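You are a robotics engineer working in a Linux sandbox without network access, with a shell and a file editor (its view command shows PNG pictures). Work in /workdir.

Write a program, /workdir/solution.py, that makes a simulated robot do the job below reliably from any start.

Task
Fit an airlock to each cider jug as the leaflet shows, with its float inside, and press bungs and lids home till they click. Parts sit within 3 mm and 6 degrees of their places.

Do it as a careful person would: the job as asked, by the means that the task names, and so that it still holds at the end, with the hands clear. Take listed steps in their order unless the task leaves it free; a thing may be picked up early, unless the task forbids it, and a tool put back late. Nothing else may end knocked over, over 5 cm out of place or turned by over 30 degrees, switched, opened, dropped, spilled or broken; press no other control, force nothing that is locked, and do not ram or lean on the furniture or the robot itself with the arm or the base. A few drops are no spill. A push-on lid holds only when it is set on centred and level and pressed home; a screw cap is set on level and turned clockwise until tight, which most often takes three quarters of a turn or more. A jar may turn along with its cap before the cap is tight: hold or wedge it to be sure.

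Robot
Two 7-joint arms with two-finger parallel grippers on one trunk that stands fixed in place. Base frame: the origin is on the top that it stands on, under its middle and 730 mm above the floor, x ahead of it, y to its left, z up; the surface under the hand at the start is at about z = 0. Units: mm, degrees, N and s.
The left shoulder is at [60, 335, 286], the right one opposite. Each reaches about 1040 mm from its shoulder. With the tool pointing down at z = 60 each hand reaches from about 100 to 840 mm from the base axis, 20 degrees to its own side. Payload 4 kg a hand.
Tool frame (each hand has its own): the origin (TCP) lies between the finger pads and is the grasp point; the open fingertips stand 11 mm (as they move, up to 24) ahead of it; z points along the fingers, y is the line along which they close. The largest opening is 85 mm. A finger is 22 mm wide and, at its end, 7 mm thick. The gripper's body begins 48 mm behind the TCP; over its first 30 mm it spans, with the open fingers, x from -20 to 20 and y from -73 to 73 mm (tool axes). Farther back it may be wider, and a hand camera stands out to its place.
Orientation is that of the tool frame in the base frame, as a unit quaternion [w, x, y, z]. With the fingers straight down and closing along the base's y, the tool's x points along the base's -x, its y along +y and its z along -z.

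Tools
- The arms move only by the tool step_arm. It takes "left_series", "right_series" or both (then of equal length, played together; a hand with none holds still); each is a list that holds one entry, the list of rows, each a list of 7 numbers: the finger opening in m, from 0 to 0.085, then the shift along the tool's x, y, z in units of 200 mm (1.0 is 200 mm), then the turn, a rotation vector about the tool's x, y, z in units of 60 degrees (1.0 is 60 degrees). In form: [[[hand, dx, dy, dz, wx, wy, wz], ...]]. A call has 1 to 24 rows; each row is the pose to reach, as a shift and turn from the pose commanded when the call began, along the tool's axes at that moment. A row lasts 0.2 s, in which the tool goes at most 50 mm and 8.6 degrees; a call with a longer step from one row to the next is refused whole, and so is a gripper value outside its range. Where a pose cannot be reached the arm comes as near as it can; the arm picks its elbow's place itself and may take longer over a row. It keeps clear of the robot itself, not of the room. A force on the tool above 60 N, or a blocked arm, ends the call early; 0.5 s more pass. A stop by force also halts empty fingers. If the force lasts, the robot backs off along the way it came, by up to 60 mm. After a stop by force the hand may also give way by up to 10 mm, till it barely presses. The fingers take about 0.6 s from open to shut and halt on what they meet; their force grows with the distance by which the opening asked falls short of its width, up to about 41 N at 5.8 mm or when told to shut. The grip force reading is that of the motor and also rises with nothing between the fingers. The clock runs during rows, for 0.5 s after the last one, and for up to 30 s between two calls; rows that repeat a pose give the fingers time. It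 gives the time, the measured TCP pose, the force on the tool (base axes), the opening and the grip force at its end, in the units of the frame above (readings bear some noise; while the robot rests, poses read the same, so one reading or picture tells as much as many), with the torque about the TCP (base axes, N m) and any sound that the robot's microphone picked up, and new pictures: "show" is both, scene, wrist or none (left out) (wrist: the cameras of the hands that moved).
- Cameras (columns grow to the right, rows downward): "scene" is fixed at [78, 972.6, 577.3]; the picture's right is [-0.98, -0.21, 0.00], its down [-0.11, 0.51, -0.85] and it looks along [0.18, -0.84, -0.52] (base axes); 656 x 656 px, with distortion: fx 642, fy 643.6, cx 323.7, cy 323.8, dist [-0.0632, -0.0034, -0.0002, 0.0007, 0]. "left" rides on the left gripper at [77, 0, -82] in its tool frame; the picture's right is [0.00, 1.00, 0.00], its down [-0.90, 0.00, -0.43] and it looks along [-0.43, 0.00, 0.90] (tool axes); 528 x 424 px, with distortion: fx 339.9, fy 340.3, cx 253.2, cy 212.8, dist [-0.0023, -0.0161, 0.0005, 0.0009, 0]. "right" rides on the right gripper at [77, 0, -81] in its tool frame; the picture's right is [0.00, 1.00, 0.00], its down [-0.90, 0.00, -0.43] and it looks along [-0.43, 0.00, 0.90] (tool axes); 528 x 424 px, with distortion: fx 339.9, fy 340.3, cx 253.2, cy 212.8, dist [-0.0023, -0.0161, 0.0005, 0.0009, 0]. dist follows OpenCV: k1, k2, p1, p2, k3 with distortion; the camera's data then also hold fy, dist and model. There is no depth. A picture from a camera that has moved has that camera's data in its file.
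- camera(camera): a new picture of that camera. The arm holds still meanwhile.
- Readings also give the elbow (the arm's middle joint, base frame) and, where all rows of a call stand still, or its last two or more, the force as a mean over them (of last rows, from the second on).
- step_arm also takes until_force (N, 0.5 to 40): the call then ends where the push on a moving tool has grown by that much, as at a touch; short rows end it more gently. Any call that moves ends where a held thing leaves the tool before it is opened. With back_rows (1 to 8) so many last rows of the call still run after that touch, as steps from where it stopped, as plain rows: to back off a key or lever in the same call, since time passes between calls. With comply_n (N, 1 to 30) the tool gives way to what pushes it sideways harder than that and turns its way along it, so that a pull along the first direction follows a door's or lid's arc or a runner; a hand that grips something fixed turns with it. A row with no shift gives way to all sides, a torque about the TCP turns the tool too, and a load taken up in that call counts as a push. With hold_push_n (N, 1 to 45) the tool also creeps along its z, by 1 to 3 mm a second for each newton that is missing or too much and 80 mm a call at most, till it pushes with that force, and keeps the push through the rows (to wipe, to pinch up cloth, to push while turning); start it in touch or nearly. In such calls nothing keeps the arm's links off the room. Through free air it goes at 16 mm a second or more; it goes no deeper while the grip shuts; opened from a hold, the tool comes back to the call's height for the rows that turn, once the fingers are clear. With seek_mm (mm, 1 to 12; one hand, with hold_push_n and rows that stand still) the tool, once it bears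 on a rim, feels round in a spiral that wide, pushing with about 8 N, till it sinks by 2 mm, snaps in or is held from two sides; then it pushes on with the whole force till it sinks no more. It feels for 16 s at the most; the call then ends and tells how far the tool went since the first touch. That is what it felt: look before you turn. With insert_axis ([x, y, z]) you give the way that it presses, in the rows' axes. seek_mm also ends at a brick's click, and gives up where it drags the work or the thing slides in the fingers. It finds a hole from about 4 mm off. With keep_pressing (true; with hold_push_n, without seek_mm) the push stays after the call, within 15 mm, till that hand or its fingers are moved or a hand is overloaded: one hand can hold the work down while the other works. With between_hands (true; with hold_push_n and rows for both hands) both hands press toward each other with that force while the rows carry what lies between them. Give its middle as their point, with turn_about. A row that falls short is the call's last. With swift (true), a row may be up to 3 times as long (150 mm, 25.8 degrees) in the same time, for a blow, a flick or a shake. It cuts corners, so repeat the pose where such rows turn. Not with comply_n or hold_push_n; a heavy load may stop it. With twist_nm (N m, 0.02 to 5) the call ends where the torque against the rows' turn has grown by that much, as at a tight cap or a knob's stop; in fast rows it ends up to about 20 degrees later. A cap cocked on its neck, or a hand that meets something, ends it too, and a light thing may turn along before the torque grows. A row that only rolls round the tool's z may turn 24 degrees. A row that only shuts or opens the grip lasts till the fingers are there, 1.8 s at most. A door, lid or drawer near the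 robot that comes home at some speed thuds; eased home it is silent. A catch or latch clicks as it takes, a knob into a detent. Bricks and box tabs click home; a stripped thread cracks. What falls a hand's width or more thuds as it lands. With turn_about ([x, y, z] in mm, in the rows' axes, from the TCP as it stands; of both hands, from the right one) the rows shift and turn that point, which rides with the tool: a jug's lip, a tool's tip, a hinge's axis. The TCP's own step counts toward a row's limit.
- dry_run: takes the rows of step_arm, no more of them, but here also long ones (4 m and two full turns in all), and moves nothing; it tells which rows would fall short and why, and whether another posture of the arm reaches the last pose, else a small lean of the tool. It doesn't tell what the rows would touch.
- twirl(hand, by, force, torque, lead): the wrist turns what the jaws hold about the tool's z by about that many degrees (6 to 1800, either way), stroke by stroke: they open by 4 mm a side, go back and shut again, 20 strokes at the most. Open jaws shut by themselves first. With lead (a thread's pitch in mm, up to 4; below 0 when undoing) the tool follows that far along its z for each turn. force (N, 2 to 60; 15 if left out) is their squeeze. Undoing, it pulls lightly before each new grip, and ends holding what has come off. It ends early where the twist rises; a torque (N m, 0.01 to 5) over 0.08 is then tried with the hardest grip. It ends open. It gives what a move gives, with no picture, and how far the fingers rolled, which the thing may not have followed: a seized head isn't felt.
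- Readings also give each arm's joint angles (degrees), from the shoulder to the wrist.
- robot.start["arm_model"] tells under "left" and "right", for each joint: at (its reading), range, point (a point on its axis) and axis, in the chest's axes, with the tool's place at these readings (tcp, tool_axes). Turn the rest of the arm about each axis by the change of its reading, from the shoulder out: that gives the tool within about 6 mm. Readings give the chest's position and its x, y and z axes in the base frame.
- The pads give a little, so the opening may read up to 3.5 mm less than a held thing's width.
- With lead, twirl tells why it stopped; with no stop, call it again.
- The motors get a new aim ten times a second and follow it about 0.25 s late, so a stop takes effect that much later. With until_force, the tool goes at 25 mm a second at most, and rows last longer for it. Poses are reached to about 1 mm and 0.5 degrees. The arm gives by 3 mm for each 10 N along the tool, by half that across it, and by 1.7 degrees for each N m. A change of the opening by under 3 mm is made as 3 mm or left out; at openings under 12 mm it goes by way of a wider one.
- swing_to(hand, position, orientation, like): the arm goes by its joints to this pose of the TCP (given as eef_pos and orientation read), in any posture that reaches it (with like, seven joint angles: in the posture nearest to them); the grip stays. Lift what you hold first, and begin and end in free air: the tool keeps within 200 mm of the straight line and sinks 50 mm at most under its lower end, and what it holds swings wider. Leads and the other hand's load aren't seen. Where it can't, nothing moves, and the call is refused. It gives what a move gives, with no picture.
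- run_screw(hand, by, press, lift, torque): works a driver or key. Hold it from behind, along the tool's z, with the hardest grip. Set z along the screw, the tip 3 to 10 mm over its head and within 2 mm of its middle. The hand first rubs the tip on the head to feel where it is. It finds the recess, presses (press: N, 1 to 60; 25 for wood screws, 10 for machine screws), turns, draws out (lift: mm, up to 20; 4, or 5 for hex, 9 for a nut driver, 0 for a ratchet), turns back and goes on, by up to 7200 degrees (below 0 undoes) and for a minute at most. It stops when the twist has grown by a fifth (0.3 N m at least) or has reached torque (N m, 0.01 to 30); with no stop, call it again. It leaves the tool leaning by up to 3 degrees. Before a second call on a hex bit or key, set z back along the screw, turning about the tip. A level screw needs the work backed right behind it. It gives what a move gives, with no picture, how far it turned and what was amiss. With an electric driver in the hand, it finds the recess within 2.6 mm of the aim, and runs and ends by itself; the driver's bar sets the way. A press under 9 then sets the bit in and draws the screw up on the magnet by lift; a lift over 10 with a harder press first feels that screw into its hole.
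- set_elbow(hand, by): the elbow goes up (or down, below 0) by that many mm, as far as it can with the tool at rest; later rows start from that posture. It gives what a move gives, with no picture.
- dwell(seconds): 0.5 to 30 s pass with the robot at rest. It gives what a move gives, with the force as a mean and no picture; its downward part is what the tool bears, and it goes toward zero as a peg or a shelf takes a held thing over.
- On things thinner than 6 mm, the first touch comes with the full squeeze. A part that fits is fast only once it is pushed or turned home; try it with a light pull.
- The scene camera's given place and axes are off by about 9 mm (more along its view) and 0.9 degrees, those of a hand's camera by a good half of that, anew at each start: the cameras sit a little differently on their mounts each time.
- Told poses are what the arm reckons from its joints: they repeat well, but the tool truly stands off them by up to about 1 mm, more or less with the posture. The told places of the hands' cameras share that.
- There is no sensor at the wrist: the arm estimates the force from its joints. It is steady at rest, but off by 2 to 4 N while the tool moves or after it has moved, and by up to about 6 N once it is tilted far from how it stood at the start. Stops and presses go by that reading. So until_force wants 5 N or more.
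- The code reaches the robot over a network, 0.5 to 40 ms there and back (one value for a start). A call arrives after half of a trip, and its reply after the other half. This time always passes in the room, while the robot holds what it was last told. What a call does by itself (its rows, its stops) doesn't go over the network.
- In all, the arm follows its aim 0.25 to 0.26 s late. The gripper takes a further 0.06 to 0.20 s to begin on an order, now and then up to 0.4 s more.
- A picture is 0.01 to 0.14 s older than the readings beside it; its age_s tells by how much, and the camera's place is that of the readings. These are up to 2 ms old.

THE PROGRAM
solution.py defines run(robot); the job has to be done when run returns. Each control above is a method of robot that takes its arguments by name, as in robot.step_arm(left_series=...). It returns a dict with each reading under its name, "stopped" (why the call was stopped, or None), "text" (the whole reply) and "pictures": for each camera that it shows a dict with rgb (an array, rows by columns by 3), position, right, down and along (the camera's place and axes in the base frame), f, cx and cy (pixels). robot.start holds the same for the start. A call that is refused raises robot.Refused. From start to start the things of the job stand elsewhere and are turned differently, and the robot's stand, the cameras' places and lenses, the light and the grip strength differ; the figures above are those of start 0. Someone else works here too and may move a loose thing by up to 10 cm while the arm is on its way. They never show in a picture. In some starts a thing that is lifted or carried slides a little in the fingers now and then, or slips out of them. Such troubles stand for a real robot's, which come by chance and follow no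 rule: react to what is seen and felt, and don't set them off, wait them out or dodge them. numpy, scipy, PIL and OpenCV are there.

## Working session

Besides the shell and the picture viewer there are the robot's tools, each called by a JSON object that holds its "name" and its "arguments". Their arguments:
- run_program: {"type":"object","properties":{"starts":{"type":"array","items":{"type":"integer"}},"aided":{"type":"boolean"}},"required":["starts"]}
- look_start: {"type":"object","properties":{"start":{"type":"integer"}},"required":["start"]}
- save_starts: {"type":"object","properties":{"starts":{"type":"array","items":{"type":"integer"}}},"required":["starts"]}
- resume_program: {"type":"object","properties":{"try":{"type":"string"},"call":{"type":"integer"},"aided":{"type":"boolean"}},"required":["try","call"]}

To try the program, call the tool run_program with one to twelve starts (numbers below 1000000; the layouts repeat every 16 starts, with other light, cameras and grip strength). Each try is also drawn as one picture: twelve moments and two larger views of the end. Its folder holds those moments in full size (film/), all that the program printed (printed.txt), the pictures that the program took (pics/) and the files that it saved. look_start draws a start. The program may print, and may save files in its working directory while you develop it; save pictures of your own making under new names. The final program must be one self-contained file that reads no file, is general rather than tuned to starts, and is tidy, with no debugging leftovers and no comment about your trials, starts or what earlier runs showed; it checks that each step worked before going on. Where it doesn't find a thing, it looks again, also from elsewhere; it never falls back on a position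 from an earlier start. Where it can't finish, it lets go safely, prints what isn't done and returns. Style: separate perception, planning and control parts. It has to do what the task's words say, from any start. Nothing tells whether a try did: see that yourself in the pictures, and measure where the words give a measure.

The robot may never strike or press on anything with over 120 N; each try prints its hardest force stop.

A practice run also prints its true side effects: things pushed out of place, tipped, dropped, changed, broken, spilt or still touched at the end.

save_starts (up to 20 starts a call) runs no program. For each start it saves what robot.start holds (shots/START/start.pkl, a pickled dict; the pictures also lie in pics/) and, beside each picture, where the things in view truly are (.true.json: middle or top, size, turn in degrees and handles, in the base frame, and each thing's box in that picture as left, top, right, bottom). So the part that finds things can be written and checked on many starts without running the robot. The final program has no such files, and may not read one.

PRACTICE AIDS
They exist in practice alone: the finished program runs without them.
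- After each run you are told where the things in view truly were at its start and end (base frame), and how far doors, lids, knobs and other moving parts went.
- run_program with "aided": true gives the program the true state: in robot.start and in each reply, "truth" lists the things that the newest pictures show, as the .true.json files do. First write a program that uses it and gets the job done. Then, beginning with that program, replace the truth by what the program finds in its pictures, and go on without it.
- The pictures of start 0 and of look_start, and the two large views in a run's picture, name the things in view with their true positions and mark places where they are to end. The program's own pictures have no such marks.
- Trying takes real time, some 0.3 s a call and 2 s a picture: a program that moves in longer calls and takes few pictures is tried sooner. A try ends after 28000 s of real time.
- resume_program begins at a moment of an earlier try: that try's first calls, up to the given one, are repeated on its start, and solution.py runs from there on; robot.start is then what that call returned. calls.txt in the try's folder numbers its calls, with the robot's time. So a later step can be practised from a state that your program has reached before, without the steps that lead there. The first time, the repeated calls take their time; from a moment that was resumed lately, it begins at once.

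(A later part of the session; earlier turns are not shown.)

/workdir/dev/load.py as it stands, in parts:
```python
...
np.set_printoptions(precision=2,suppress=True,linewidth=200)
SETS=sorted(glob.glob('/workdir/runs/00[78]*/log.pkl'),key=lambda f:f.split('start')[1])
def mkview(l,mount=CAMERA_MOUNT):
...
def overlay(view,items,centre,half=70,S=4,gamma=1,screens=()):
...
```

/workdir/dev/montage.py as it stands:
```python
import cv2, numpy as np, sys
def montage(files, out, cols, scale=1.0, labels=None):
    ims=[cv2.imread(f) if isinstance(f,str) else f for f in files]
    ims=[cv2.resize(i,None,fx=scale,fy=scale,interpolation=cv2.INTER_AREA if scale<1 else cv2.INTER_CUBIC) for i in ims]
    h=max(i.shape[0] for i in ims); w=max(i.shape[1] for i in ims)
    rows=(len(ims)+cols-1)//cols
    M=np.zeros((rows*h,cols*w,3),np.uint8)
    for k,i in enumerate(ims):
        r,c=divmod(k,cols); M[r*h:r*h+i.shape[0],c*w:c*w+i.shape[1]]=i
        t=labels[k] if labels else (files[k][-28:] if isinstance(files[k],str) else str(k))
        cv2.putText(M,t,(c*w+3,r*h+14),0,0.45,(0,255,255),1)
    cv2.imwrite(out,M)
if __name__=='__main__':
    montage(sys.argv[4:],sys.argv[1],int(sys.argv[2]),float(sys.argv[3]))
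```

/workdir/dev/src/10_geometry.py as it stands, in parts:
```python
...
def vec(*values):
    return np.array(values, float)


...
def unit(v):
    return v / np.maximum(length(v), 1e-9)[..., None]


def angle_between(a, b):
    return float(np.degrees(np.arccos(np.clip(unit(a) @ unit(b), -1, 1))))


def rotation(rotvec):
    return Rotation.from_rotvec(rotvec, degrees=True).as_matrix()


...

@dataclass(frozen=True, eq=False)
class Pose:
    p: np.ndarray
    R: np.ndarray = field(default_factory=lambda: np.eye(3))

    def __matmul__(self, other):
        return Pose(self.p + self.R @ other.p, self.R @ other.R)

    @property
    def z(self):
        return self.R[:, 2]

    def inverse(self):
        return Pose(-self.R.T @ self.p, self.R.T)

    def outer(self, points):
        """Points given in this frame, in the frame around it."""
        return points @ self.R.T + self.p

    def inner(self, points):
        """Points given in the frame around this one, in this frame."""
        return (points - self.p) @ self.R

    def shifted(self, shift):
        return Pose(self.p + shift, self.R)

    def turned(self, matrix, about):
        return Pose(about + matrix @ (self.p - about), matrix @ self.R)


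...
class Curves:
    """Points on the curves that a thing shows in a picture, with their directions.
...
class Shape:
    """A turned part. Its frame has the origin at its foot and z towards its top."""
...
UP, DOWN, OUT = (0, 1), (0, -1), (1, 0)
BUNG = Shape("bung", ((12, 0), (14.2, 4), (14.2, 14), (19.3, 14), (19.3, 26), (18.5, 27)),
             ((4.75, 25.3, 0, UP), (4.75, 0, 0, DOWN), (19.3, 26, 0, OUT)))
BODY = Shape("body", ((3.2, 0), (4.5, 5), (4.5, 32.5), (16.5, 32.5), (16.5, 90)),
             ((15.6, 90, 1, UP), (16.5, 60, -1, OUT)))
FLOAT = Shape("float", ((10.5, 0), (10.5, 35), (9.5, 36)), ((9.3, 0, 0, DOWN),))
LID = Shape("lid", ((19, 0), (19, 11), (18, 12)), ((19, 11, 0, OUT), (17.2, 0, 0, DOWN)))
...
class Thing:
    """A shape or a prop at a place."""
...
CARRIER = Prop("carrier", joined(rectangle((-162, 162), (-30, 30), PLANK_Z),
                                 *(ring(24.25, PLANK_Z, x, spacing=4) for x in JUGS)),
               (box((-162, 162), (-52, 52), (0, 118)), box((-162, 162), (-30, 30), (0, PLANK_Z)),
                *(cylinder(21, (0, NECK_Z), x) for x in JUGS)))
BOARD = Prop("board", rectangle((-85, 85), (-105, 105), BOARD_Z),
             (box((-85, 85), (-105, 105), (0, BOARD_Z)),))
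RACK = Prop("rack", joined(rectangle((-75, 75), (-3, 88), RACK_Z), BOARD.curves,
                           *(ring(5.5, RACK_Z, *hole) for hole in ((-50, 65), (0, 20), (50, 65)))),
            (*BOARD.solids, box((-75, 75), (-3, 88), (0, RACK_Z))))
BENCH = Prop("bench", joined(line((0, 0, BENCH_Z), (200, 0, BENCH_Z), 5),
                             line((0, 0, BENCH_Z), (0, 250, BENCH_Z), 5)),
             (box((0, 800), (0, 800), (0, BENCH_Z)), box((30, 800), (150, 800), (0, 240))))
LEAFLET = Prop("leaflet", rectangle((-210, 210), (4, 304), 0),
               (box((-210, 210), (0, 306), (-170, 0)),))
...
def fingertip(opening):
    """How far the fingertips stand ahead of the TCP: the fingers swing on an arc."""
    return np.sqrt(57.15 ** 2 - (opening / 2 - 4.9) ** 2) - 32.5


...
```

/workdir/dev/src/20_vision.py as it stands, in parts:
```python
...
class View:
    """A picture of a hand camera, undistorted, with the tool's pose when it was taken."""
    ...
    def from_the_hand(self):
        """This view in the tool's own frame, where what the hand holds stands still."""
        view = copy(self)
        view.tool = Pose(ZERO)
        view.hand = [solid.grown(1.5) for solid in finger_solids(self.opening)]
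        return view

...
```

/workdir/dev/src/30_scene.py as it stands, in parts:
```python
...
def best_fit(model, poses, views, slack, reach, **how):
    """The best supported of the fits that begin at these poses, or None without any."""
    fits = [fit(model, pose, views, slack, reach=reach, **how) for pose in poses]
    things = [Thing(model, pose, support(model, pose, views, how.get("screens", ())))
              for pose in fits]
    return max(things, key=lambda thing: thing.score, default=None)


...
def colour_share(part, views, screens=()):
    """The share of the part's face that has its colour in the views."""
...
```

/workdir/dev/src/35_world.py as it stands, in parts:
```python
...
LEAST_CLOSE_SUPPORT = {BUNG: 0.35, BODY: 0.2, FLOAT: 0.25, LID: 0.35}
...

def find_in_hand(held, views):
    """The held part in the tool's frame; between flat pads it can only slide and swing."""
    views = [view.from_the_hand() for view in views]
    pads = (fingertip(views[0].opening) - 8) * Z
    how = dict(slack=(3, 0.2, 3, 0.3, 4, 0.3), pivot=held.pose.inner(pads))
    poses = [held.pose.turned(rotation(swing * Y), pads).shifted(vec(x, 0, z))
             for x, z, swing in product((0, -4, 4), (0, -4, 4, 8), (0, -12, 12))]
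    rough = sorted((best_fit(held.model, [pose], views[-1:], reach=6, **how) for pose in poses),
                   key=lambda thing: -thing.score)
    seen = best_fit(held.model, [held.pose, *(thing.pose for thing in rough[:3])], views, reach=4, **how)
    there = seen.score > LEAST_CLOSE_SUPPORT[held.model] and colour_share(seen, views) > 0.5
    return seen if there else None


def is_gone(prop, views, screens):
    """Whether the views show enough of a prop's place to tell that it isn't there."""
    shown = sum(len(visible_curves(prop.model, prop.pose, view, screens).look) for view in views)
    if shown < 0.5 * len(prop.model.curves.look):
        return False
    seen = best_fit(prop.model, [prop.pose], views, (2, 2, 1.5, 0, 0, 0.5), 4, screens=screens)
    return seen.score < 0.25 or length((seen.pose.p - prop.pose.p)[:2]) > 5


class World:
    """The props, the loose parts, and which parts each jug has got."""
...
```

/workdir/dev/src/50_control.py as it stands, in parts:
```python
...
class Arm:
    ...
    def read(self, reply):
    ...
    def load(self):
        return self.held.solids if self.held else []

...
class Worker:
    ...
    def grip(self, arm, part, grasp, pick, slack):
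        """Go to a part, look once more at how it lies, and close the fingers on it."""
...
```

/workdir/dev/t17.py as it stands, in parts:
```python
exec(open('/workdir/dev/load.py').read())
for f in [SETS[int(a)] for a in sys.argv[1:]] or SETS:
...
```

```bash
cd /workdir && cut -c1-230 runs/010_start26/printed.txt | head -90
```

```text
[ 38.1 #14 v3]    POSTURE [ 11.8  -0.3   0.  103.2  -2.8  69.7  -2.2] [ 21.3  -0.4   9.8 103.2  -2.8  69.9  -2.1]
[ 92.8 #31 v10]    POSTURE [  1.9  -0.1   0.  104.1  -1.6  65.5   8.7] [ -6.5   0.1  -7.8 104.   -1.9  65.3   9.3]
[114.5 #38 v13] update props {'carrier': ([294.0, 229.0], 0.72), 'rack': ([320.0, 525.0], 0.63), 'board': ([320.0, -45.0], 0.73), 'bench': ([498.0, 600.0], 0.63), 'leaflet': ([442.0, 275.0], 0.75)}
      bung [296 -45  22] t0 0.85 | bung [ 229 -105   22] t0 0.80 | bung [260  10  22] t0 0.78 | body [438 537  45] t0 0.76 | body [341 525  58] t0 0.60 | body [431 624  45] t0 0.43 | float [234 425  18] t0 0.68 | float [260 470  2
[114.5 #38 v13] ERRAND bung [295.5 -44.8  22.5] t0 left jug -100 cost 0.11 lean 0 tilt 0 open+18 [ 58.  39.   0. 106.   0.  35.  62.]
[142.3 #42 v14]    refit  bung [295.2 -44.6  22.6] t0.0 s0.67 err [ 0.2  0.4 -0.4] tilt 0 moved [-0.3  0.3  0.1] col 0.82
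[151.6 #47 v15]    inhand FAIL
[151.6 #47 v15] SET_DOWN
Setback: the bung lay askew in the hand.
[165.7 #56 v15] LOOK AROUND [ 239.9 -260.5  106.1] False
[180.8 #66 v19] update props {'carrier': ([294.0, 229.0], 0.72), 'rack': ([320.0, 525.0], 0.63), 'board': ([320.0, -45.0], 0.73), 'bench': ([498.0, 600.0], 0.63), 'leaflet': ([442.0, 275.0], 0.75)}
      bung [ 241 -261   14] t0 0.79 | bung [260  10  22] t0 0.78 | bung [ 228 -105   22] t0 0.76 | body [438 537  45] t0 0.76 | body [341 525  58] t0 0.60 | body [431 624  45] t0 0.43 | float [234 425  18] t0 0.68 | float [260 470
[180.8 #66 v19]    refit FAIL bung [289.9 129.6 151.5] t0.0 s0.00 true? [260.0, 10.0, 23.0] t0 moved [0. 0. 0.] col 0.00
[180.8 #66 v19]    refit FAIL bung [294.  229.5 151.5] t0.0 s0.00 true? [260.0, 10.0, 23.0] t0 moved [0. 0. 0.] col 0.00
[180.8 #66 v19]    refit FAIL bung [298.1 329.4 151.5] t0.0 s0.00 true? [260.0, 10.0, 23.0] t0 moved [0. 0. 0.] col 0.00
[180.8 #66 v19] ERRAND bung [ 241.2 -260.6   13.5] t0 left jug -100 cost 0.11 lean 0 tilt 0 open+18 [73. 57.  0. 66.  0. 58. 77.]
[194.9 #70 v20]    refit  bung [ 241.3 -260.2   13.6] t0.0 s0.71 err [ 0.3  0.8 -0.4] tilt 0 moved [0.2 0.3 0.1] col 0.80
[204.0 #75 v21]    inhand FAIL
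[204.0 #75 v21] SET_DOWN
Setback: the bung lay askew in the hand.
[214.5 #82 v21] LOOK AROUND [ 269.7 -289.9  105.9] False
[229.1 #92 v25] update props {'carrier': ([294.0, 229.0], 0.72), 'rack': ([320.0, 525.0], 0.63), 'board': ([320.0, -45.0], 0.73), 'bench': ([498.0, 600.0], 0.63), 'leaflet': ([442.0, 275.0], 0.75)}
      bung [ 270 -290   14] t0 0.81 | bung [260  10  22] t0 0.78 | bung [ 228 -105   22] t0 0.76 | body [438 537  45] t0 0.76 | body [341 525  58] t0 0.60 | body [431 624  45] t0 0.43 | float [234 425  18] t0 0.68 | float [260 470
[229.1 #92 v25]    refit FAIL bung [289.9 129.6 151.5] t0.0 s0.00 true? [260.0, 10.0, 23.0] t0 moved [0. 0. 0.] col 0.00
[229.1 #92 v25]    refit FAIL bung [294.  229.5 151.5] t0.0 s0.00 true? [260.0, 10.0, 23.0] t0 moved [0. 0. 0.] col 0.00
[229.1 #92 v25]    refit FAIL bung [298.1 329.4 151.5] t0.0 s0.00 true? [260.0, 10.0, 23.0] t0 moved [0. 0. 0.] col 0.00
[229.1 #92 v25] ERRAND bung [ 270.5 -290.4   13.5] t0 left jug -100 cost 0.08 lean 0 tilt 0 open+18 [ 71.  62.   0.  54.   0.  64. 109.]
[244.1 #96 v26]    refit  bung [ 270.7 -290.5   13.6] t0.0 s0.73 err [ 0.7  0.5 -0.4] tilt 0 moved [ 0.3 -0.1  0.1] col 0.80
[253.4 #101 v27]    inhand FAIL
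[253.4 #101 v27] SET_DOWN
Setback: the bung lay askew in the hand.
[263.4 #108 v27] LOOK AROUND [ 270.  -290.8  106.5] False
[275.8 #117 v31] update props {'carrier': ([294.0, 229.0], 0.72), 'rack': ([320.0, 525.0], 0.63), 'board': ([320.0, -45.0], 0.73), 'bench': ([498.0, 600.0], 0.63), 'leaflet': ([442.0, 275.0], 0.75)}
      bung [ 228 -105   22] t0 0.80 | bung [ 270 -290   14] t0 0.78 | bung [260  10  22] t0 0.78 | body [438 537  45] t0 0.76 | body [341 525  58] t0 0.60 | body [431 624  45] t0 0.43 | float [234 425  18] t0 0.68 | float [260 470
[275.8 #117 v31]    refit FAIL bung [289.9 129.6 151.5] t0.0 s0.00 true? [260.0, 10.0, 23.0] t0 moved [0. 0. 0.] col 0.00
[275.8 #117 v31]    refit FAIL bung [294.  229.5 151.5] t0.0 s0.00 true? [260.0, 10.0, 23.0] t0 moved [0. 0. 0.] col 0.00
[275.8 #117 v31]    refit FAIL bung [298.1 329.4 151.5] t0.0 s0.00 true? [260.0, 10.0, 23.0] t0 moved [0. 0. 0.] col 0.00
[275.8 #117 v31] ERRAND bung [ 228.4 -104.6   22.5] t0 left jug 0 cost 0.07 lean 0 tilt 0 open+18 [ 69.  41.   0. 102.   0.  38. 141.]
[290.1 #121 v32]    refit  bung [ 228.2 -105.    22.6] t0.0 s0.70 err [ 0.2  0.  -0.4] tilt 0 moved [-0.2 -0.3  0.1] col 0.82
[299.2 #126 v33]    inhand FAIL
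[299.2 #126 v33] SET_DOWN
Setback: the bung lay askew in the hand.
[320.8 #137 v33] LOOK AROUND [360.7 760.1 106.5] False
[341.4 #148 v37] update props {'carrier': ([294.0, 229.0], 0.72), 'rack': ([320.0, 525.0], 0.63), 'board': ([320.0, -45.0], 0.73), 'bench': ([498.0, 600.0], 0.63), 'leaflet': ([442.0, 275.0], 0.75)}
      bung [361 760  14] t0 0.78 | bung [ 270 -290   14] t0 0.78 | bung [260  10  22] t0 0.78 | body [438 537  45] t0 0.76 | body [341 525  58] t0 0.64 | body [431 624  45] t0 0.43 | float [260 580  27] t0 0.72 | float [234 425  1
[341.4 #148 v37]    refit FAIL bung [289.9 129.6 151.5] t0.0 s0.00 true? [260.0, 10.0, 23.0] t0 moved [0. 0. 0.] col 0.00
[341.4 #148 v37]    refit FAIL bung [294.  229.5 151.5] t0.0 s0.00 true? [260.0, 10.0, 23.0] t0 moved [0. 0. 0.] col 0.00
[341.4 #148 v37]    refit FAIL bung [298.1 329.4 151.5] t0.0 s0.00 true? [260.0, 10.0, 23.0] t0 moved [0. 0. 0.] col 0.00
[341.4 #148 v37] ERRAND bung [361.4 760.   13.5] t0 left jug -100 cost 0.18 lean 0 tilt 0 open+18 [ -55.   47.    0.   89.   -0.   44. -125.]
[354.9 #153 v38]    refit  bung [361.5 760.2  13.5] t0.0 s0.73 err [ 0.5  0.2 -0.5] tilt 0 moved [0.1 0.2 0. ] col 0.79
[364.2 #158 v39]    inhand s0.47 d [-3.4  0.2  5.5] turn 3.3 tilt 3.7 err [ 4.  -0.3 -4.3] tilt 0 w 35.3 16.4
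[372.8 #162 v39]    POSTURE [ 46.7  -1.3   0.  125.5   2.   53.  -30.5] [ 37.9  -1.2  -8.2 125.2   1.7  53.1 -29.9]
[375.3 #165 v41]    inhand FAIL
[375.3 #165 v41] SET_DOWN
Setback: the bung lay askew in the hand.
[391.2 #174 v41] LOOK AROUND [360.  760.2 112.5] False
[406.6 #184 v45] update props {'carrier': ([294.0, 229.0], 0.72), 'rack': ([320.0, 525.0], 0.63), 'board': ([320.0, -45.0], 0.73), 'bench': ([498.0, 600.0], 0.63), 'leaflet': ([442.0, 275.0], 0.75)}
      bung [359 761  14] t0 0.79 | bung [ 270 -290   14] t0 0.78 | bung [260  10  22] t0 0.78 | body [438 537  45] t0 0.78 | body [341 525  58] t0 0.64 | body [431 624  45] t0 0.64 | float [260 580  27] t0 0.72 | float [234 425  1
[406.6 #184 v45]    refit FAIL bung [289.9 129.6 151.5] t0.0 s0.00 true? [260.0, 10.0, 23.0] t0 moved [0. 0. 0.] col 0.00
[406.6 #184 v45]    refit FAIL bung [294.  229.5 151.5] t0.0 s0.00 true? [260.0, 10.0, 23.0] t0 moved [0. 0. 0.] col 0.00
[406.6 #184 v45]    refit FAIL bung [298.1 329.4 151.5] t0.0 s0.00 true? [260.0, 10.0, 23.0] t0 moved [0. 0. 0.] col 0.00
[406.6 #184 v45] ERRAND bung [359.  761.   13.5] t0 left jug -100 cost 0.15 lean 0 tilt 0 open+18 [ -55.   47.    0.   89.   -0.   44. -125.]
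[419.2 #189 v46]    refit  bung [359.1 761.1  13.5] t0.0 s0.73 err [ 0.1  0.1 -0.5] tilt 0 moved [0.1 0.  0. ] col 0.79
[428.5 #194 v47]    inhand s0.46 d [-5.3  0.2  5.9] turn 12.4 tilt 12.8 err [ 5.6 -0.2 -6. ] tilt 0 w 35.6 16.3
[439.9 #201 v49]    inhand FAIL
[439.9 #201 v49] SET_DOWN
Setback: the bung lay askew in the hand.
[459.1 #211 v49] LOOK AROUND [359.2 759.7 114.6] False
[473.2 #221 v53] update props {'carrier': ([294.0, 229.0], 0.72), 'rack': ([320.0, 525.0], 0.63), 'board': ([320.0, -45.0], 0.73), 'bench': ([498.0, 600.0], 0.63), 'leaflet': ([442.0, 275.0], 0.75)}
      bung [ 270 -290   14] t0 0.78 | bung [260  10  22] t0 0.78 | bung [359 761  14] t0 0.77 | body [341 525  58] t0 0.72 | body [438 537  45] t0 0.65 | body [431 624  45] t0 0.60 | float [260 580  27] t0 0.69 | float [234 425  1
[473.2 #221 v53]    refit FAIL bung [289.9 129.6 151.5] t0.0 s0.00 true? [260.0, 10.0, 23.0] t0 moved [0. 0. 0.] col 0.00
[473.2 #221 v53]    refit FAIL bung [294.  229.5 151.5] t0.0 s0.00 true? [260.0, 10.0, 23.0] t0 moved [0. 0. 0.] col 0.00
[473.2 #221 v53]    refit FAIL bung [298.1 329.4 151.5] t0.0 s0.00 true? [260.0, 10.0, 23.0] t0 moved [0. 0. 0.] col 0.00
[473.2 #221 v53] ERRAND bung [358.6 760.8  13.5] t0 left jug 0 cost 0.17 lean 0 tilt 0 open+18 [-55.  47.   0.  89.  -0.  44.  -5.]
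[485.0 #225 v54]    refit  bung [358.2 760.1  13.4] t0.0 s0.73 err [ 0.2 -0.9 -0.6] tilt 0 moved [-0.4 -0.7 -0.1] col 0.78
[494.1 #230 v55]    inhand s0.46 d [-4.3  0.2  5.8] turn 7.1 tilt 7.1 err [-2.9 -4.6 -5.6] tilt 0 w 34.7 13.9
[503.9 #236 v57]    inhand FAIL
[503.9 #236 v57] SET_DOWN
Setback: the bung lay askew in the hand.
[518.4 #245 v57] LOOK AROUND [360.1 760.1 113. ] False
[539.2 #256 v61] update props {'carrier': ([294.0, 229.0], 0.72), 'rack': ([320.0, 525.0], 0.63), 'board': ([320.0, -45.0], 0.73), 'bench': ([498.0, 600.0], 0.63), 'leaflet': ([442.0, 275.0], 0.75)}
      bung [360 760  14] t0 0.80 | bung [ 270 -290   14] t0 0.78 | bung [260  10  22] t0 0.78 | body [341 524  58] t0 0.65 | body [438 537  45] t0 0.65 | body [431 624  45] t0 0.60 | float [260 580  27] t0 0.70 | float [234 425  1
[539.2 #256 v61]    refit FAIL bung [289.9 129.6 151.5] t0.0 s0.00 true? [260.0, 10.0, 23.0] t0 moved [0. 0. 0.] col 0.00
[539.2 #256 v61]    refit FAIL bung [294.  229.5 151.5] t0.0 s0.00 true? [260.0, 10.0, 23.0] t0 moved [0. 0. 0.] col 0.00
[539.2 #256 v61]    refit FAIL bung [298.1 329.4 151.5] t0.0 s0.00 true? [260.0, 10.0, 23.0] t0 moved [0. 0. 0.] col 0.00
[539.2 #256 v61] ERRAND bung [359.7 760.3  13.5] t0 left jug -100 cost 0.18 lean 0 tilt 0 open+18 [ -55.   47.    0.   89.    0.   44. -125.]
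[552.6 #261 v62]    refit  bung [359.8 760.2  13.5] t0.0 s0.73 err [ 0.8  0.2 -0.5] tilt 0 moved [ 0.1 -0.   0. ] col 0.78
[561.9 #266 v63]    inhand s0.49 d [-2.3  0.1  4.4] turn 3.3 tilt 3.3 err [ 3.8 -0.  -3.7] tilt 0 w 34.7 14.9
[570.6 #270 v63]    POSTURE [ 46.8  -1.3   0.  125.8   2.   52.8 -30.6] [ 35.6  -1.1 -10.8 125.5   1.9  52.7 -30.5]
[573.2 #273 v65]    inhand FAIL
```

View /workdir/runs/010_start26/film.png

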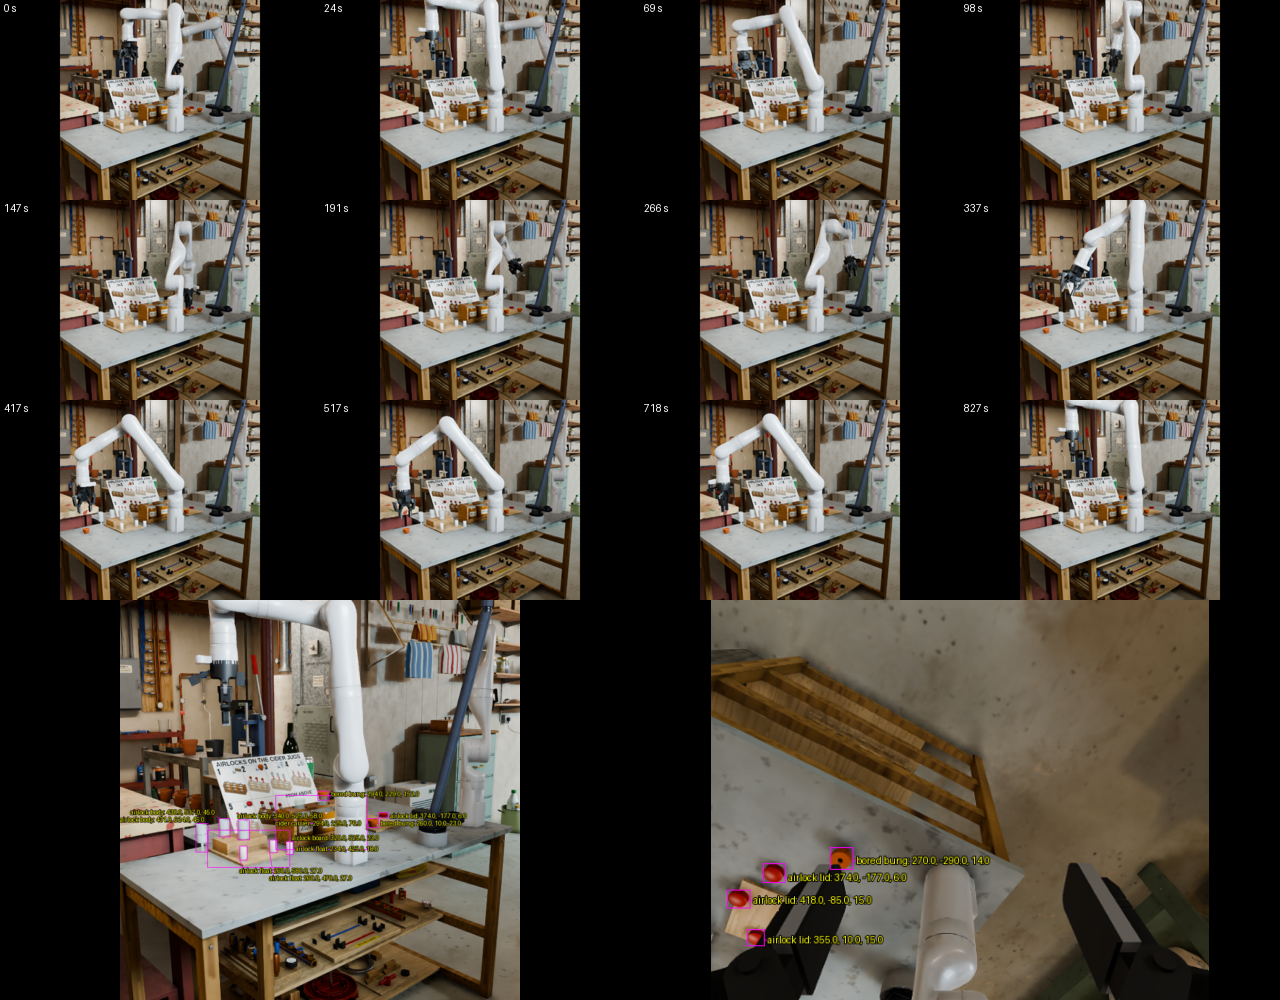

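```bash
cd /workdir && cat > dev/runlog.py <<'EOF'
exec(open('/workdir/dev/load.py').read())
MODELS={m.name:m for m in (BUNG,BODY,FLOAT,LID,CARRIER,RACK,BOARD,BENCH,LEAFLET)}
def unpack(t): return t and Thing(MODELS[t[0]],Pose(t[1],t[2]),t[3])
class Run:
    def __init__(s,n):
        s.dir=sorted(glob.glob('/workdir/runs/%03d_*'%int(n)))[0] if '_' not in str(n) else '/workdir/runs/'+n
        s.D=pickle.load(open(s.dir+'/log.pkl','rb')); s.events=s.D['events']; s.M={k:Pose(*v) for k,v in s.D['mounts'].items()}; s.c={}
    def view(s,i):
        if i not in s.c:
            l=s.D['views'][i]; pic=dict(l['pic']); pic['rgb']=cv2.imdecode(np.frombuffer(pic['rgb'],'u1'),1)
            held=Thing(MODELS[l['held'][0]],Pose(*l['held'][1:])).solids if l['held'] else ()
            v=View(pic,l['p'],l['w'],s.M[l['side']],held); v.side=l['side']; v.truth=l['truth']; v.n=i; s.c[i]=v
        return s.c[i]
    def world(s,e):
        w=World(); W=e['world']; w.props={t[0]:unpack(t) for t in W['props']}; w.loose=[unpack(t) for t in W['loose']]; w.fitted=[(MODELS[n],j) for n,j in W['fitted']]; return w
def tile(ims,cols,out):
    h=max(i.shape[0] for i in ims); w=max(i.shape[1] for i in ims); rows=-(-len(ims)//cols)
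    A=np.zeros((rows*h,cols*w,3),'u1')
    for k,i in enumerate(ims): A[k//cols*h:k//cols*h+i.shape[0],k%cols*w:k%cols*w+i.shape[1]]=i
    cv2.imwrite(out,A)
def label(im,s): cv2.putText(im,s,(5,18),0,.55,(0,0,0),3); cv2.putText(im,s,(5,18),0,.55,(255,255,255),1); return im
EOF
cat > dev/t21.py <<'EOF'
exec(open('/workdir/dev/runlog.py').read())
r=Run(sys.argv[1]); ims=[]
E=[e for e in r.events if e['kind']=='inhand']
for e in [E[int(a)] for a in sys.argv[2:]]:
    v=r.view(e['views'][-1]).from_the_hand(); h=unpack(e['part']); s=unpack(e['seen'])
    ims.append(label(overlay(v,[(h.model,h.pose)],h.middle,half=85,S=3),'v%d planned'%v.n))
    if s: ims.append(label(overlay(v,[(s.model,s.pose)],h.middle,half=85,S=3),'v%d seen %.2f'%(v.n,s.score)))
tile(ims,3,'/tmp/a.png')
EOF
export OMP_NUM_THREADS=1; python dev/t21.py 10 0 1 4 6
```

```text
(no output)
```

View /tmp/a.png

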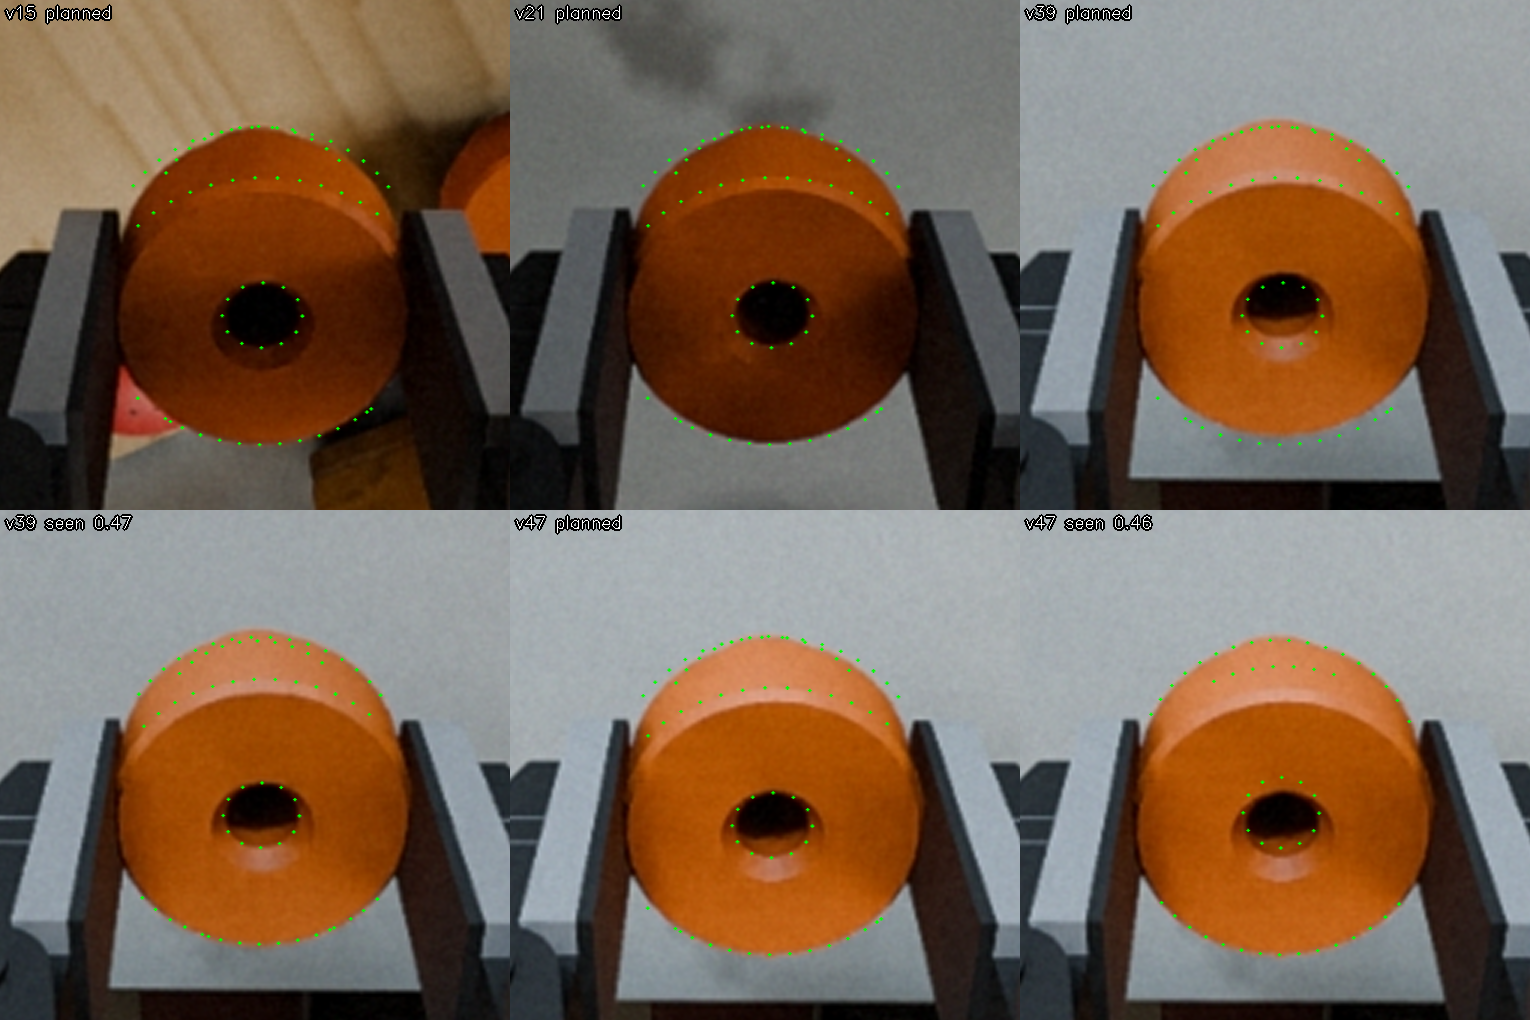

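```bash
cd /workdir && cat > dev/t22.py <<'EOF'
exec(open('/workdir/dev/runlog.py').read())
r=Run(10); ims=[]
E=[e for e in r.events if e['kind']=='refit' and e['ok'] and len(e['views'])==1]
for e in [E[0],E[4],E[-2]]:
    v=r.view(e['views'][0]); s=unpack(e['seen'])
    ims.append(label(overlay(v,[(s.model,s.pose)],s.middle,half=50,S=5),'v%d'%v.n))
class Sq:
    def __init__(s,shape,k,kx=1): s.shape=shape; s.k=vec(kx,k,1)
    def seen_from(s,eye):
        c=s.shape.seen_from(eye/s.k); return Curves(c.points*s.k,unit(c.tangents*s.k),c.look)
E=[e for e in r.events if e['kind']=='inhand' and len(e['views'])==1]
for e in [E[0],E[4],E[6]]:
    v=r.view(e['views'][-1]).from_the_hand(); h=unpack(e['part']); m=Sq(BUNG,v.opening/38.6)
    t=best_fit(m,[h.pose],[v],(3,.2,.3,.3,2,.3),4,pivot=BUNG.middle)
    print(v.opening,t.score,t.pose.outer(BUNG.middle)-h.middle,angle_between(t.pose.z,h.pose.z))
    ims.append(label(overlay(v,[(m,t.pose)],h.middle,half=62,S=4),'v%d'%v.n))
tile(ims,3,'/tmp/a.png')
EOF
export OMP_NUM_THREADS=1; python dev/t22.py
```

```text
35.6 0.5124627997046015 [-0.25  0.02  0.13] 0.08869639321409088
35.3 0.5346667383764417 [ 0.92 -0.03  0.19] 3.9562184043658397
34.7 0.4823951250320737 [ 0.46 -0.    0.05] 1.7465205992822683
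```

View /tmp/a.png

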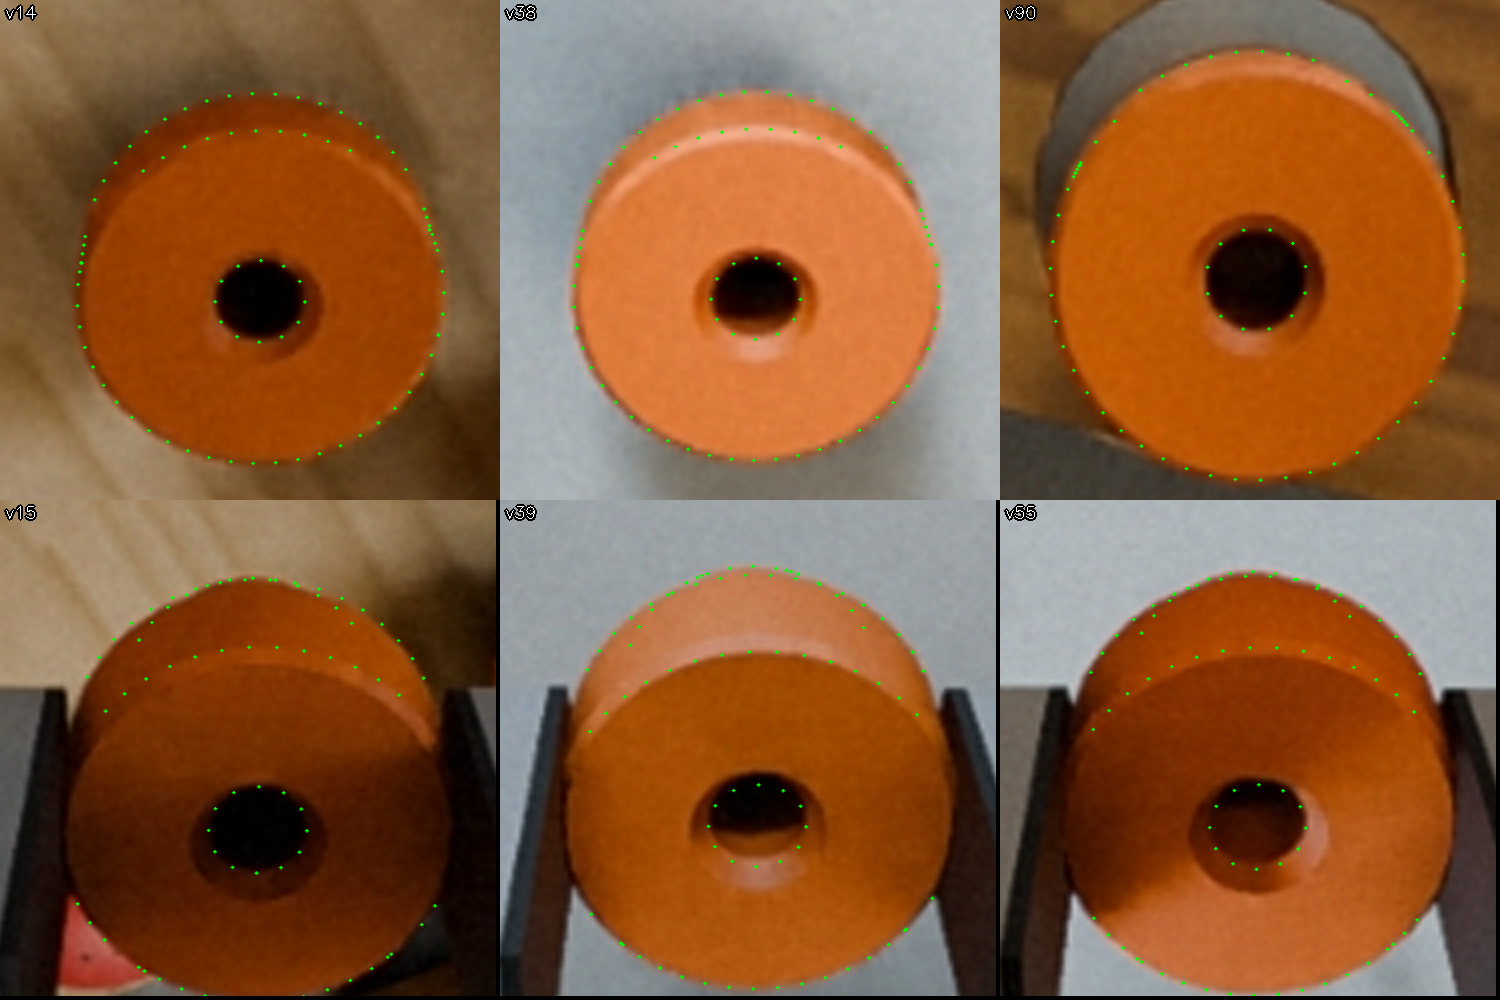

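```bash
cd /workdir && cat > dev/t23.py <<'EOF'
exec(open('/workdir/dev/runlog.py').read())
r=Run(10)
class Sq:
    def __init__(s,shape,k,kx=1): s.shape=shape; s.k=vec(kx,k,1)
    def seen_from(s,eye):
        c=s.shape.seen_from(eye/s.k); return Curves(c.points*s.k,unit(c.tangents*s.k),c.look)
F=[(r.view(e['views'][0]),unpack(e['seen']).pose) for e in r.events if e['kind']=='refit' and e['ok'] and len(e['views'])==1]
H=[(r.view(e['views'][0]).from_the_hand(),unpack(e['part']).pose) for e in r.events if e['kind']=='inhand' and len(e['views'])==1]
F=F[::2]+F[-2:-1]; H=H[:8]
def mk(R,rt,hc,rb,hb,rc): return Shape('bung',((12,0),(14.2,4),(14.2,14),(R,14),(R,hc),(rt,27)),((rb,hb,0,UP),(rc,27,0,UP),(rt,27,0,UP),(R,hc,0,OUT)))
def score(p,kx=1,dy=0,verbose=False):
    m=mk(*p); a=[best_fit(m,[P],[v],(2,2,.3,0,0,0),2) for v,P in F]
    b=[best_fit(Sq(m,(v.opening+dy)/(2*p[0]),kx),[P],[v],(3,.2,1.5,.3,2,.3),3,pivot=BUNG.middle) for v,P in H]
    if verbose:
        for t,(v,P) in zip(b,H): print(v.opening,round(t.score,2),t.pose.outer(BUNG.middle)-P.outer(BUNG.middle),angle_between(t.pose.z,P.z))
    return np.mean([t.score for t in a]),np.mean([t.score for t in b])
p=[19.5,18,25.5,4.6,25,6.5]
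print(score(p,verbose=True))
for i in range(6):
    for d in (-.5,-.25,.25,.5):
        q=list(p); q[i]+=d; print(i,q[i],np.array(score(q))*100)
for kx in (1,1.01,1.02,1.03):
    for dy in (-.5,0,.5,1): print(kx,dy,score(p,kx,dy)[1])
EOF
export OMP_NUM_THREADS=1; python dev/t23.py
```

```text
35.6 0.49 [-0.22  0.04 -0.26] 0.020671127449710298
35.3 0.48 [ 0.02  0.03 -0.24] 0.4115050428532998
35.6 0.49 [0.37 0.   0.36] 0.023278033472812657
35.3 0.48 [ 0.43  0.02 -0.61] 0.13474029802264711
35.3 0.51 [ 0.5  -0.02  0.52] 0.06473485836232834
35.6 0.53 [ 0.01 -0.03 -0.49] 0.6284323401512489
34.7 0.46 [ 0.4   0.01 -0.12] 0.1835626240489738
34.7 0.48 [ 1.39  0.   -0.43] 0.061708409427290216
(np.float64(0.5484544362704029), np.float64(0.49075285216412606))
0 19.0 [44.13 60.27]
0 19.25 [53.13 55.75]
0 19.75 [48.37 42.14]
0 20.0 [38.98 37.17]
1 17.5 [50.23 41.09]
1 17.75 [51.51 43.76]
1 18.25 [59.61 54.41]
1 18.5 [64.4  57.39]
2 25.0 [55.59 46.85]
2 25.25 [55.12 48.18]
2 25.75 [53.93 47.65]
2 26.0 [52.86 45.35]
3 4.1 [53.08 45.67]
3 4.35 [54.46 47.26]
3 4.85 [53.42 49.22]
3 5.1 [51.43 47.78]
4 24.5 [55.54 49.68]
4 24.75 [55.26 49.58]
4 25.25 [54.34 47.99]
4 25.5 [53.87 46.83]
5 6.0 [54.88 47.43]
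5 6.25 [55.34 49.22]
5 6.75 [53.59 46.99]
5 7.0 [51.8  44.41]
1 -0.5 0.4601036468735844
1 0 0.49075285216412606
1 0.5 0.5020564561725707
1 1 0.5057506356671221
1.01 -0.5 0.44925863339788075
1.01 0 0.48139305721618963
1.01 0.5 0.4957364498925453
1.01 1 0.5031255964531229
1.02 -0.5 0.4351846836729456
1.02 0 0.4671888586069791
1.02 0.5 0.48708342271926025
1.02 1 0.49958035089293384
1.03 -0.5 0.42003261297718875
1.03 0 0.45295780078168724
1.03 0.5 0.4768394006168496
1.03 1 0.4916716126621286
```

```bash
cd /workdir && sed -i '/^p=\[/,$d' dev/t23.py && cat >> dev/t23.py <<'EOF'
p=np.array([19.2,18.2,25.5,4.6,24.8,6.3,0.3])
def f(p): return sum(score(p[:6],1,p[6]))
best=f(p)
for st in (.3,.15):
  for it in range(2):
    for i in range(7):
        for d in (-st,st):
            q=p.copy(); q[i]+=d; s=f(q)
            if s>best: best,p=s,q; break
    print(p,best,flush=True)
print(score(p[:6],1,p[6],True))
EOF
export OMP_NUM_THREADS=1; time python dev/t23.py
```

```text
[19.2 18.5 25.5  4.6 24.8  6.3  0.3] 1.2589356288211317
[19.2 18.5 25.5  4.6 24.8  6.3  0.3] 1.2589356288211317
[19.35 18.65 25.35  4.75 24.65  6.45  0.45] 1.3050980342511678
[19.35 18.8  25.35  4.75 24.8   6.45  0.3 ] 1.307790929555813
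35.6 0.62 [-1.04  0.06  1.26] 1.293562757137505
35.3 0.62 [-0.72  0.04  1.2 ] 1.127220577588938
35.6 0.64 [-0.34  0.05  1.82] 0.8578999871868516
35.3 0.63 [-0.24  0.04  0.77] 1.2403258879645007
35.3 0.67 [-0.15 -0.    1.88] 1.302946901408785
35.6 0.67 [-0.77  0.01  0.97] 1.2585518125092285
34.7 0.61 [-0.02  0.02  0.95] 1.0822364040026884
34.7 0.65 [0.91 0.   0.75] 0.960389983228421
(np.float64(0.6680585429948569), np.float64(0.6397323865609562))
real	0m12.065s
user	0m12.097s
sys	0m0.092s
```

```bash
cd /workdir && python - <<'EOF'
import re
def sub(f,a,b,n=1):
    s=open(f).read(); assert s.count(a)>=1,(f,a); open(f,'w').write(s.replace(a,b) if n==0 else s.replace(a,b,n))
sub('dev/src/10_geometry.py','''(19.3, 26), (18.5, 27)),
             ((4.75, 25.3, 0, UP), (4.75, 0, 0, DOWN), (19.3, 26, 0, OUT)))''','''(19.3, 26), (18.3, 27)),
             ((4.75, 25, 0, UP), (6.4, 27, 0, UP), (18.3, 27, 0, UP), (19.3, 26, 0, OUT),
              (4.75, 0, 0, DOWN)))''')
sub('dev/src/10_geometry.py','''

@dataclass(frozen=True, eq=False)
class Prop:''','''

@dataclass(frozen=True, eq=False)
class Squeezed:
    """A shape as it looks when it is scaled along its axes, like rubber in a grip."""
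    shape: Shape
    scale: np.ndarray

    def seen_from(self, eye):
        curves = self.shape.seen_from(eye / self.scale)
        return Curves(curves.points * self.scale, unit(curves.tangents * self.scale), curves.look)


@dataclass(frozen=True, eq=False)
class Prop:''')
s=open('dev/src/35_world.py').read()
a=s.index('def find_in_hand'); b=s.index('def is_gone')
s=s[:a]+'''def find_in_hand(held, views):
    """The held part in the tool's frame; between flat pads it can only slide and swing.

    One camera tells distance poorly, so a slide is believed only if it fits clearly better.
    """
    views = [view.from_the_hand() for view in views]
    model, opening = held.model, views[0].opening
    if model is BUNG and opening > 1.6 * BUNG.radius:
        model = Squeezed(BUNG, vec(1, (opening + 0.3) / (2 * BUNG.radius), 1))
    pads = (fingertip(opening) - 8) * Z
    pivot, sliding = held.pose.inner(pads), (3, 0.2, 3, 0.3, 4, 0.3)
    poses = [held.pose.turned(rotation(swing * Y), pads).shifted(vec(x, 0, z))
             for x, z, swing in product((0, -4, 4), (0, -4, 4, 8), (0, -12, 12))]
    rough = sorted((best_fit(model, [pose], views[-1:], sliding, 6, pivot=pivot) for pose in poses),
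                   key=lambda thing: -thing.score)
    slid = best_fit(model, [thing.pose for thing in rough[:3]], views, sliding, 4, pivot=pivot)
    kept = best_fit(model, [held.pose], views, (1.5, 0.2, 0.2, 0.3, 0.5, 0.3), 4, pivot=pivot)
    seen = replace(kept if kept.score > 0.85 * slid.score else slid, model=held.model)
    there = seen.score > LEAST_CLOSE_SUPPORT[held.model] and colour_share(seen, views) > 0.5
    return seen if there else None


'''+s[b:]
open('dev/src/35_world.py','w').write(s)
EOF
cat > dev/sub.py <<'EOF'
def sub(f,a,b,n=1):
    f='/workdir/dev/src/'+[x for x in __import__('os').listdir('/workdir/dev/src') if x.startswith(str(f))][0]
    s=open(f).read(); assert s.count(a)>=1,(f,a); assert n==0 or s.count(a)==1,('ambiguous',a); open(f,'w').write(s.replace(a,b))
def between(f,a,b,new):
    f='/workdir/dev/src/'+[x for x in __import__('os').listdir('/workdir/dev/src') if x.startswith(str(f))][0]
    s=open(f).read(); assert s.count(a)==1,(f,a); i=s.index(a); j=s.index(b,i) if b else len(s); open(f,'w').write(s[:i]+new+s[j:])
EOF
cat > dev/t24.py <<'EOF'
exec(open('/workdir/dev/runlog.py').read())
r=Run(sys.argv[1]); ims=[]
for e in [e for e in r.events if e['kind']=='inhand' and (len(sys.argv)<3 or e['part'][0] in sys.argv[2:])]:
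    V=[r.view(i) for i in e['views']]; h=unpack(e['part']); t0=time.time(); s=find_in_hand(h,V)
    print(e['views'],h.model.name,V[0].opening,s and (round(s.score,2),s.middle-h.middle,round(angle_between(s.pose.z,h.pose.z),1)),round(time.time()-t0,1))
EOF
export OMP_NUM_THREADS=1; python dev/t24.py 10
```

```text
[15] bung 35.6 None 0.8
[21] bung 35.3 None 0.8
[27] bung 35.6 None 0.8
[33] bung 35.3 None 0.8
[39] bung 35.3 (0.58, array([ 1.04, -0.02,  0.14]), 0.4) 0.8
[40, 41] bung 35.3 None 0.9
[47] bung 35.6 (0.63, array([-0.2 , -0.01,  0.  ]), 0.0) 0.8
[48, 49] bung 35.6 None 0.8
[55] bung 34.7 (0.55, array([ 0.49, -0.01,  0.05]), 0.1) 0.8
[56, 57] bung 34.7 None 0.9
[63] bung 34.7 (0.62, array([ 1.3 , -0.01,  0.01]), 0.2) 0.8
[64, 65] bung 34.7 None 0.9
[71] bung 35.6 (0.62, array([-0.05, -0.05,  0.07]), 0.0) 0.8
[72, 73] bung 35.6 None 0.9
[79] bung 34.7 (0.59, array([ 0.08, -0.  ,  0.03]), 0.1) 0.8
[80, 81] bung 34.7 None 0.8
[87] bung 35.6 (0.62, array([ 0.09, -0.01,  0.12]), 0.3) 0.8
[88, 89] bung 35.6 (0.58, array([-0.02,  0.18, -0.29]), 0.6) 0.8
[92] bung 35.3 (0.61, array([-0.4 ,  0.01,  0.03]), 0.0) 0.7
```

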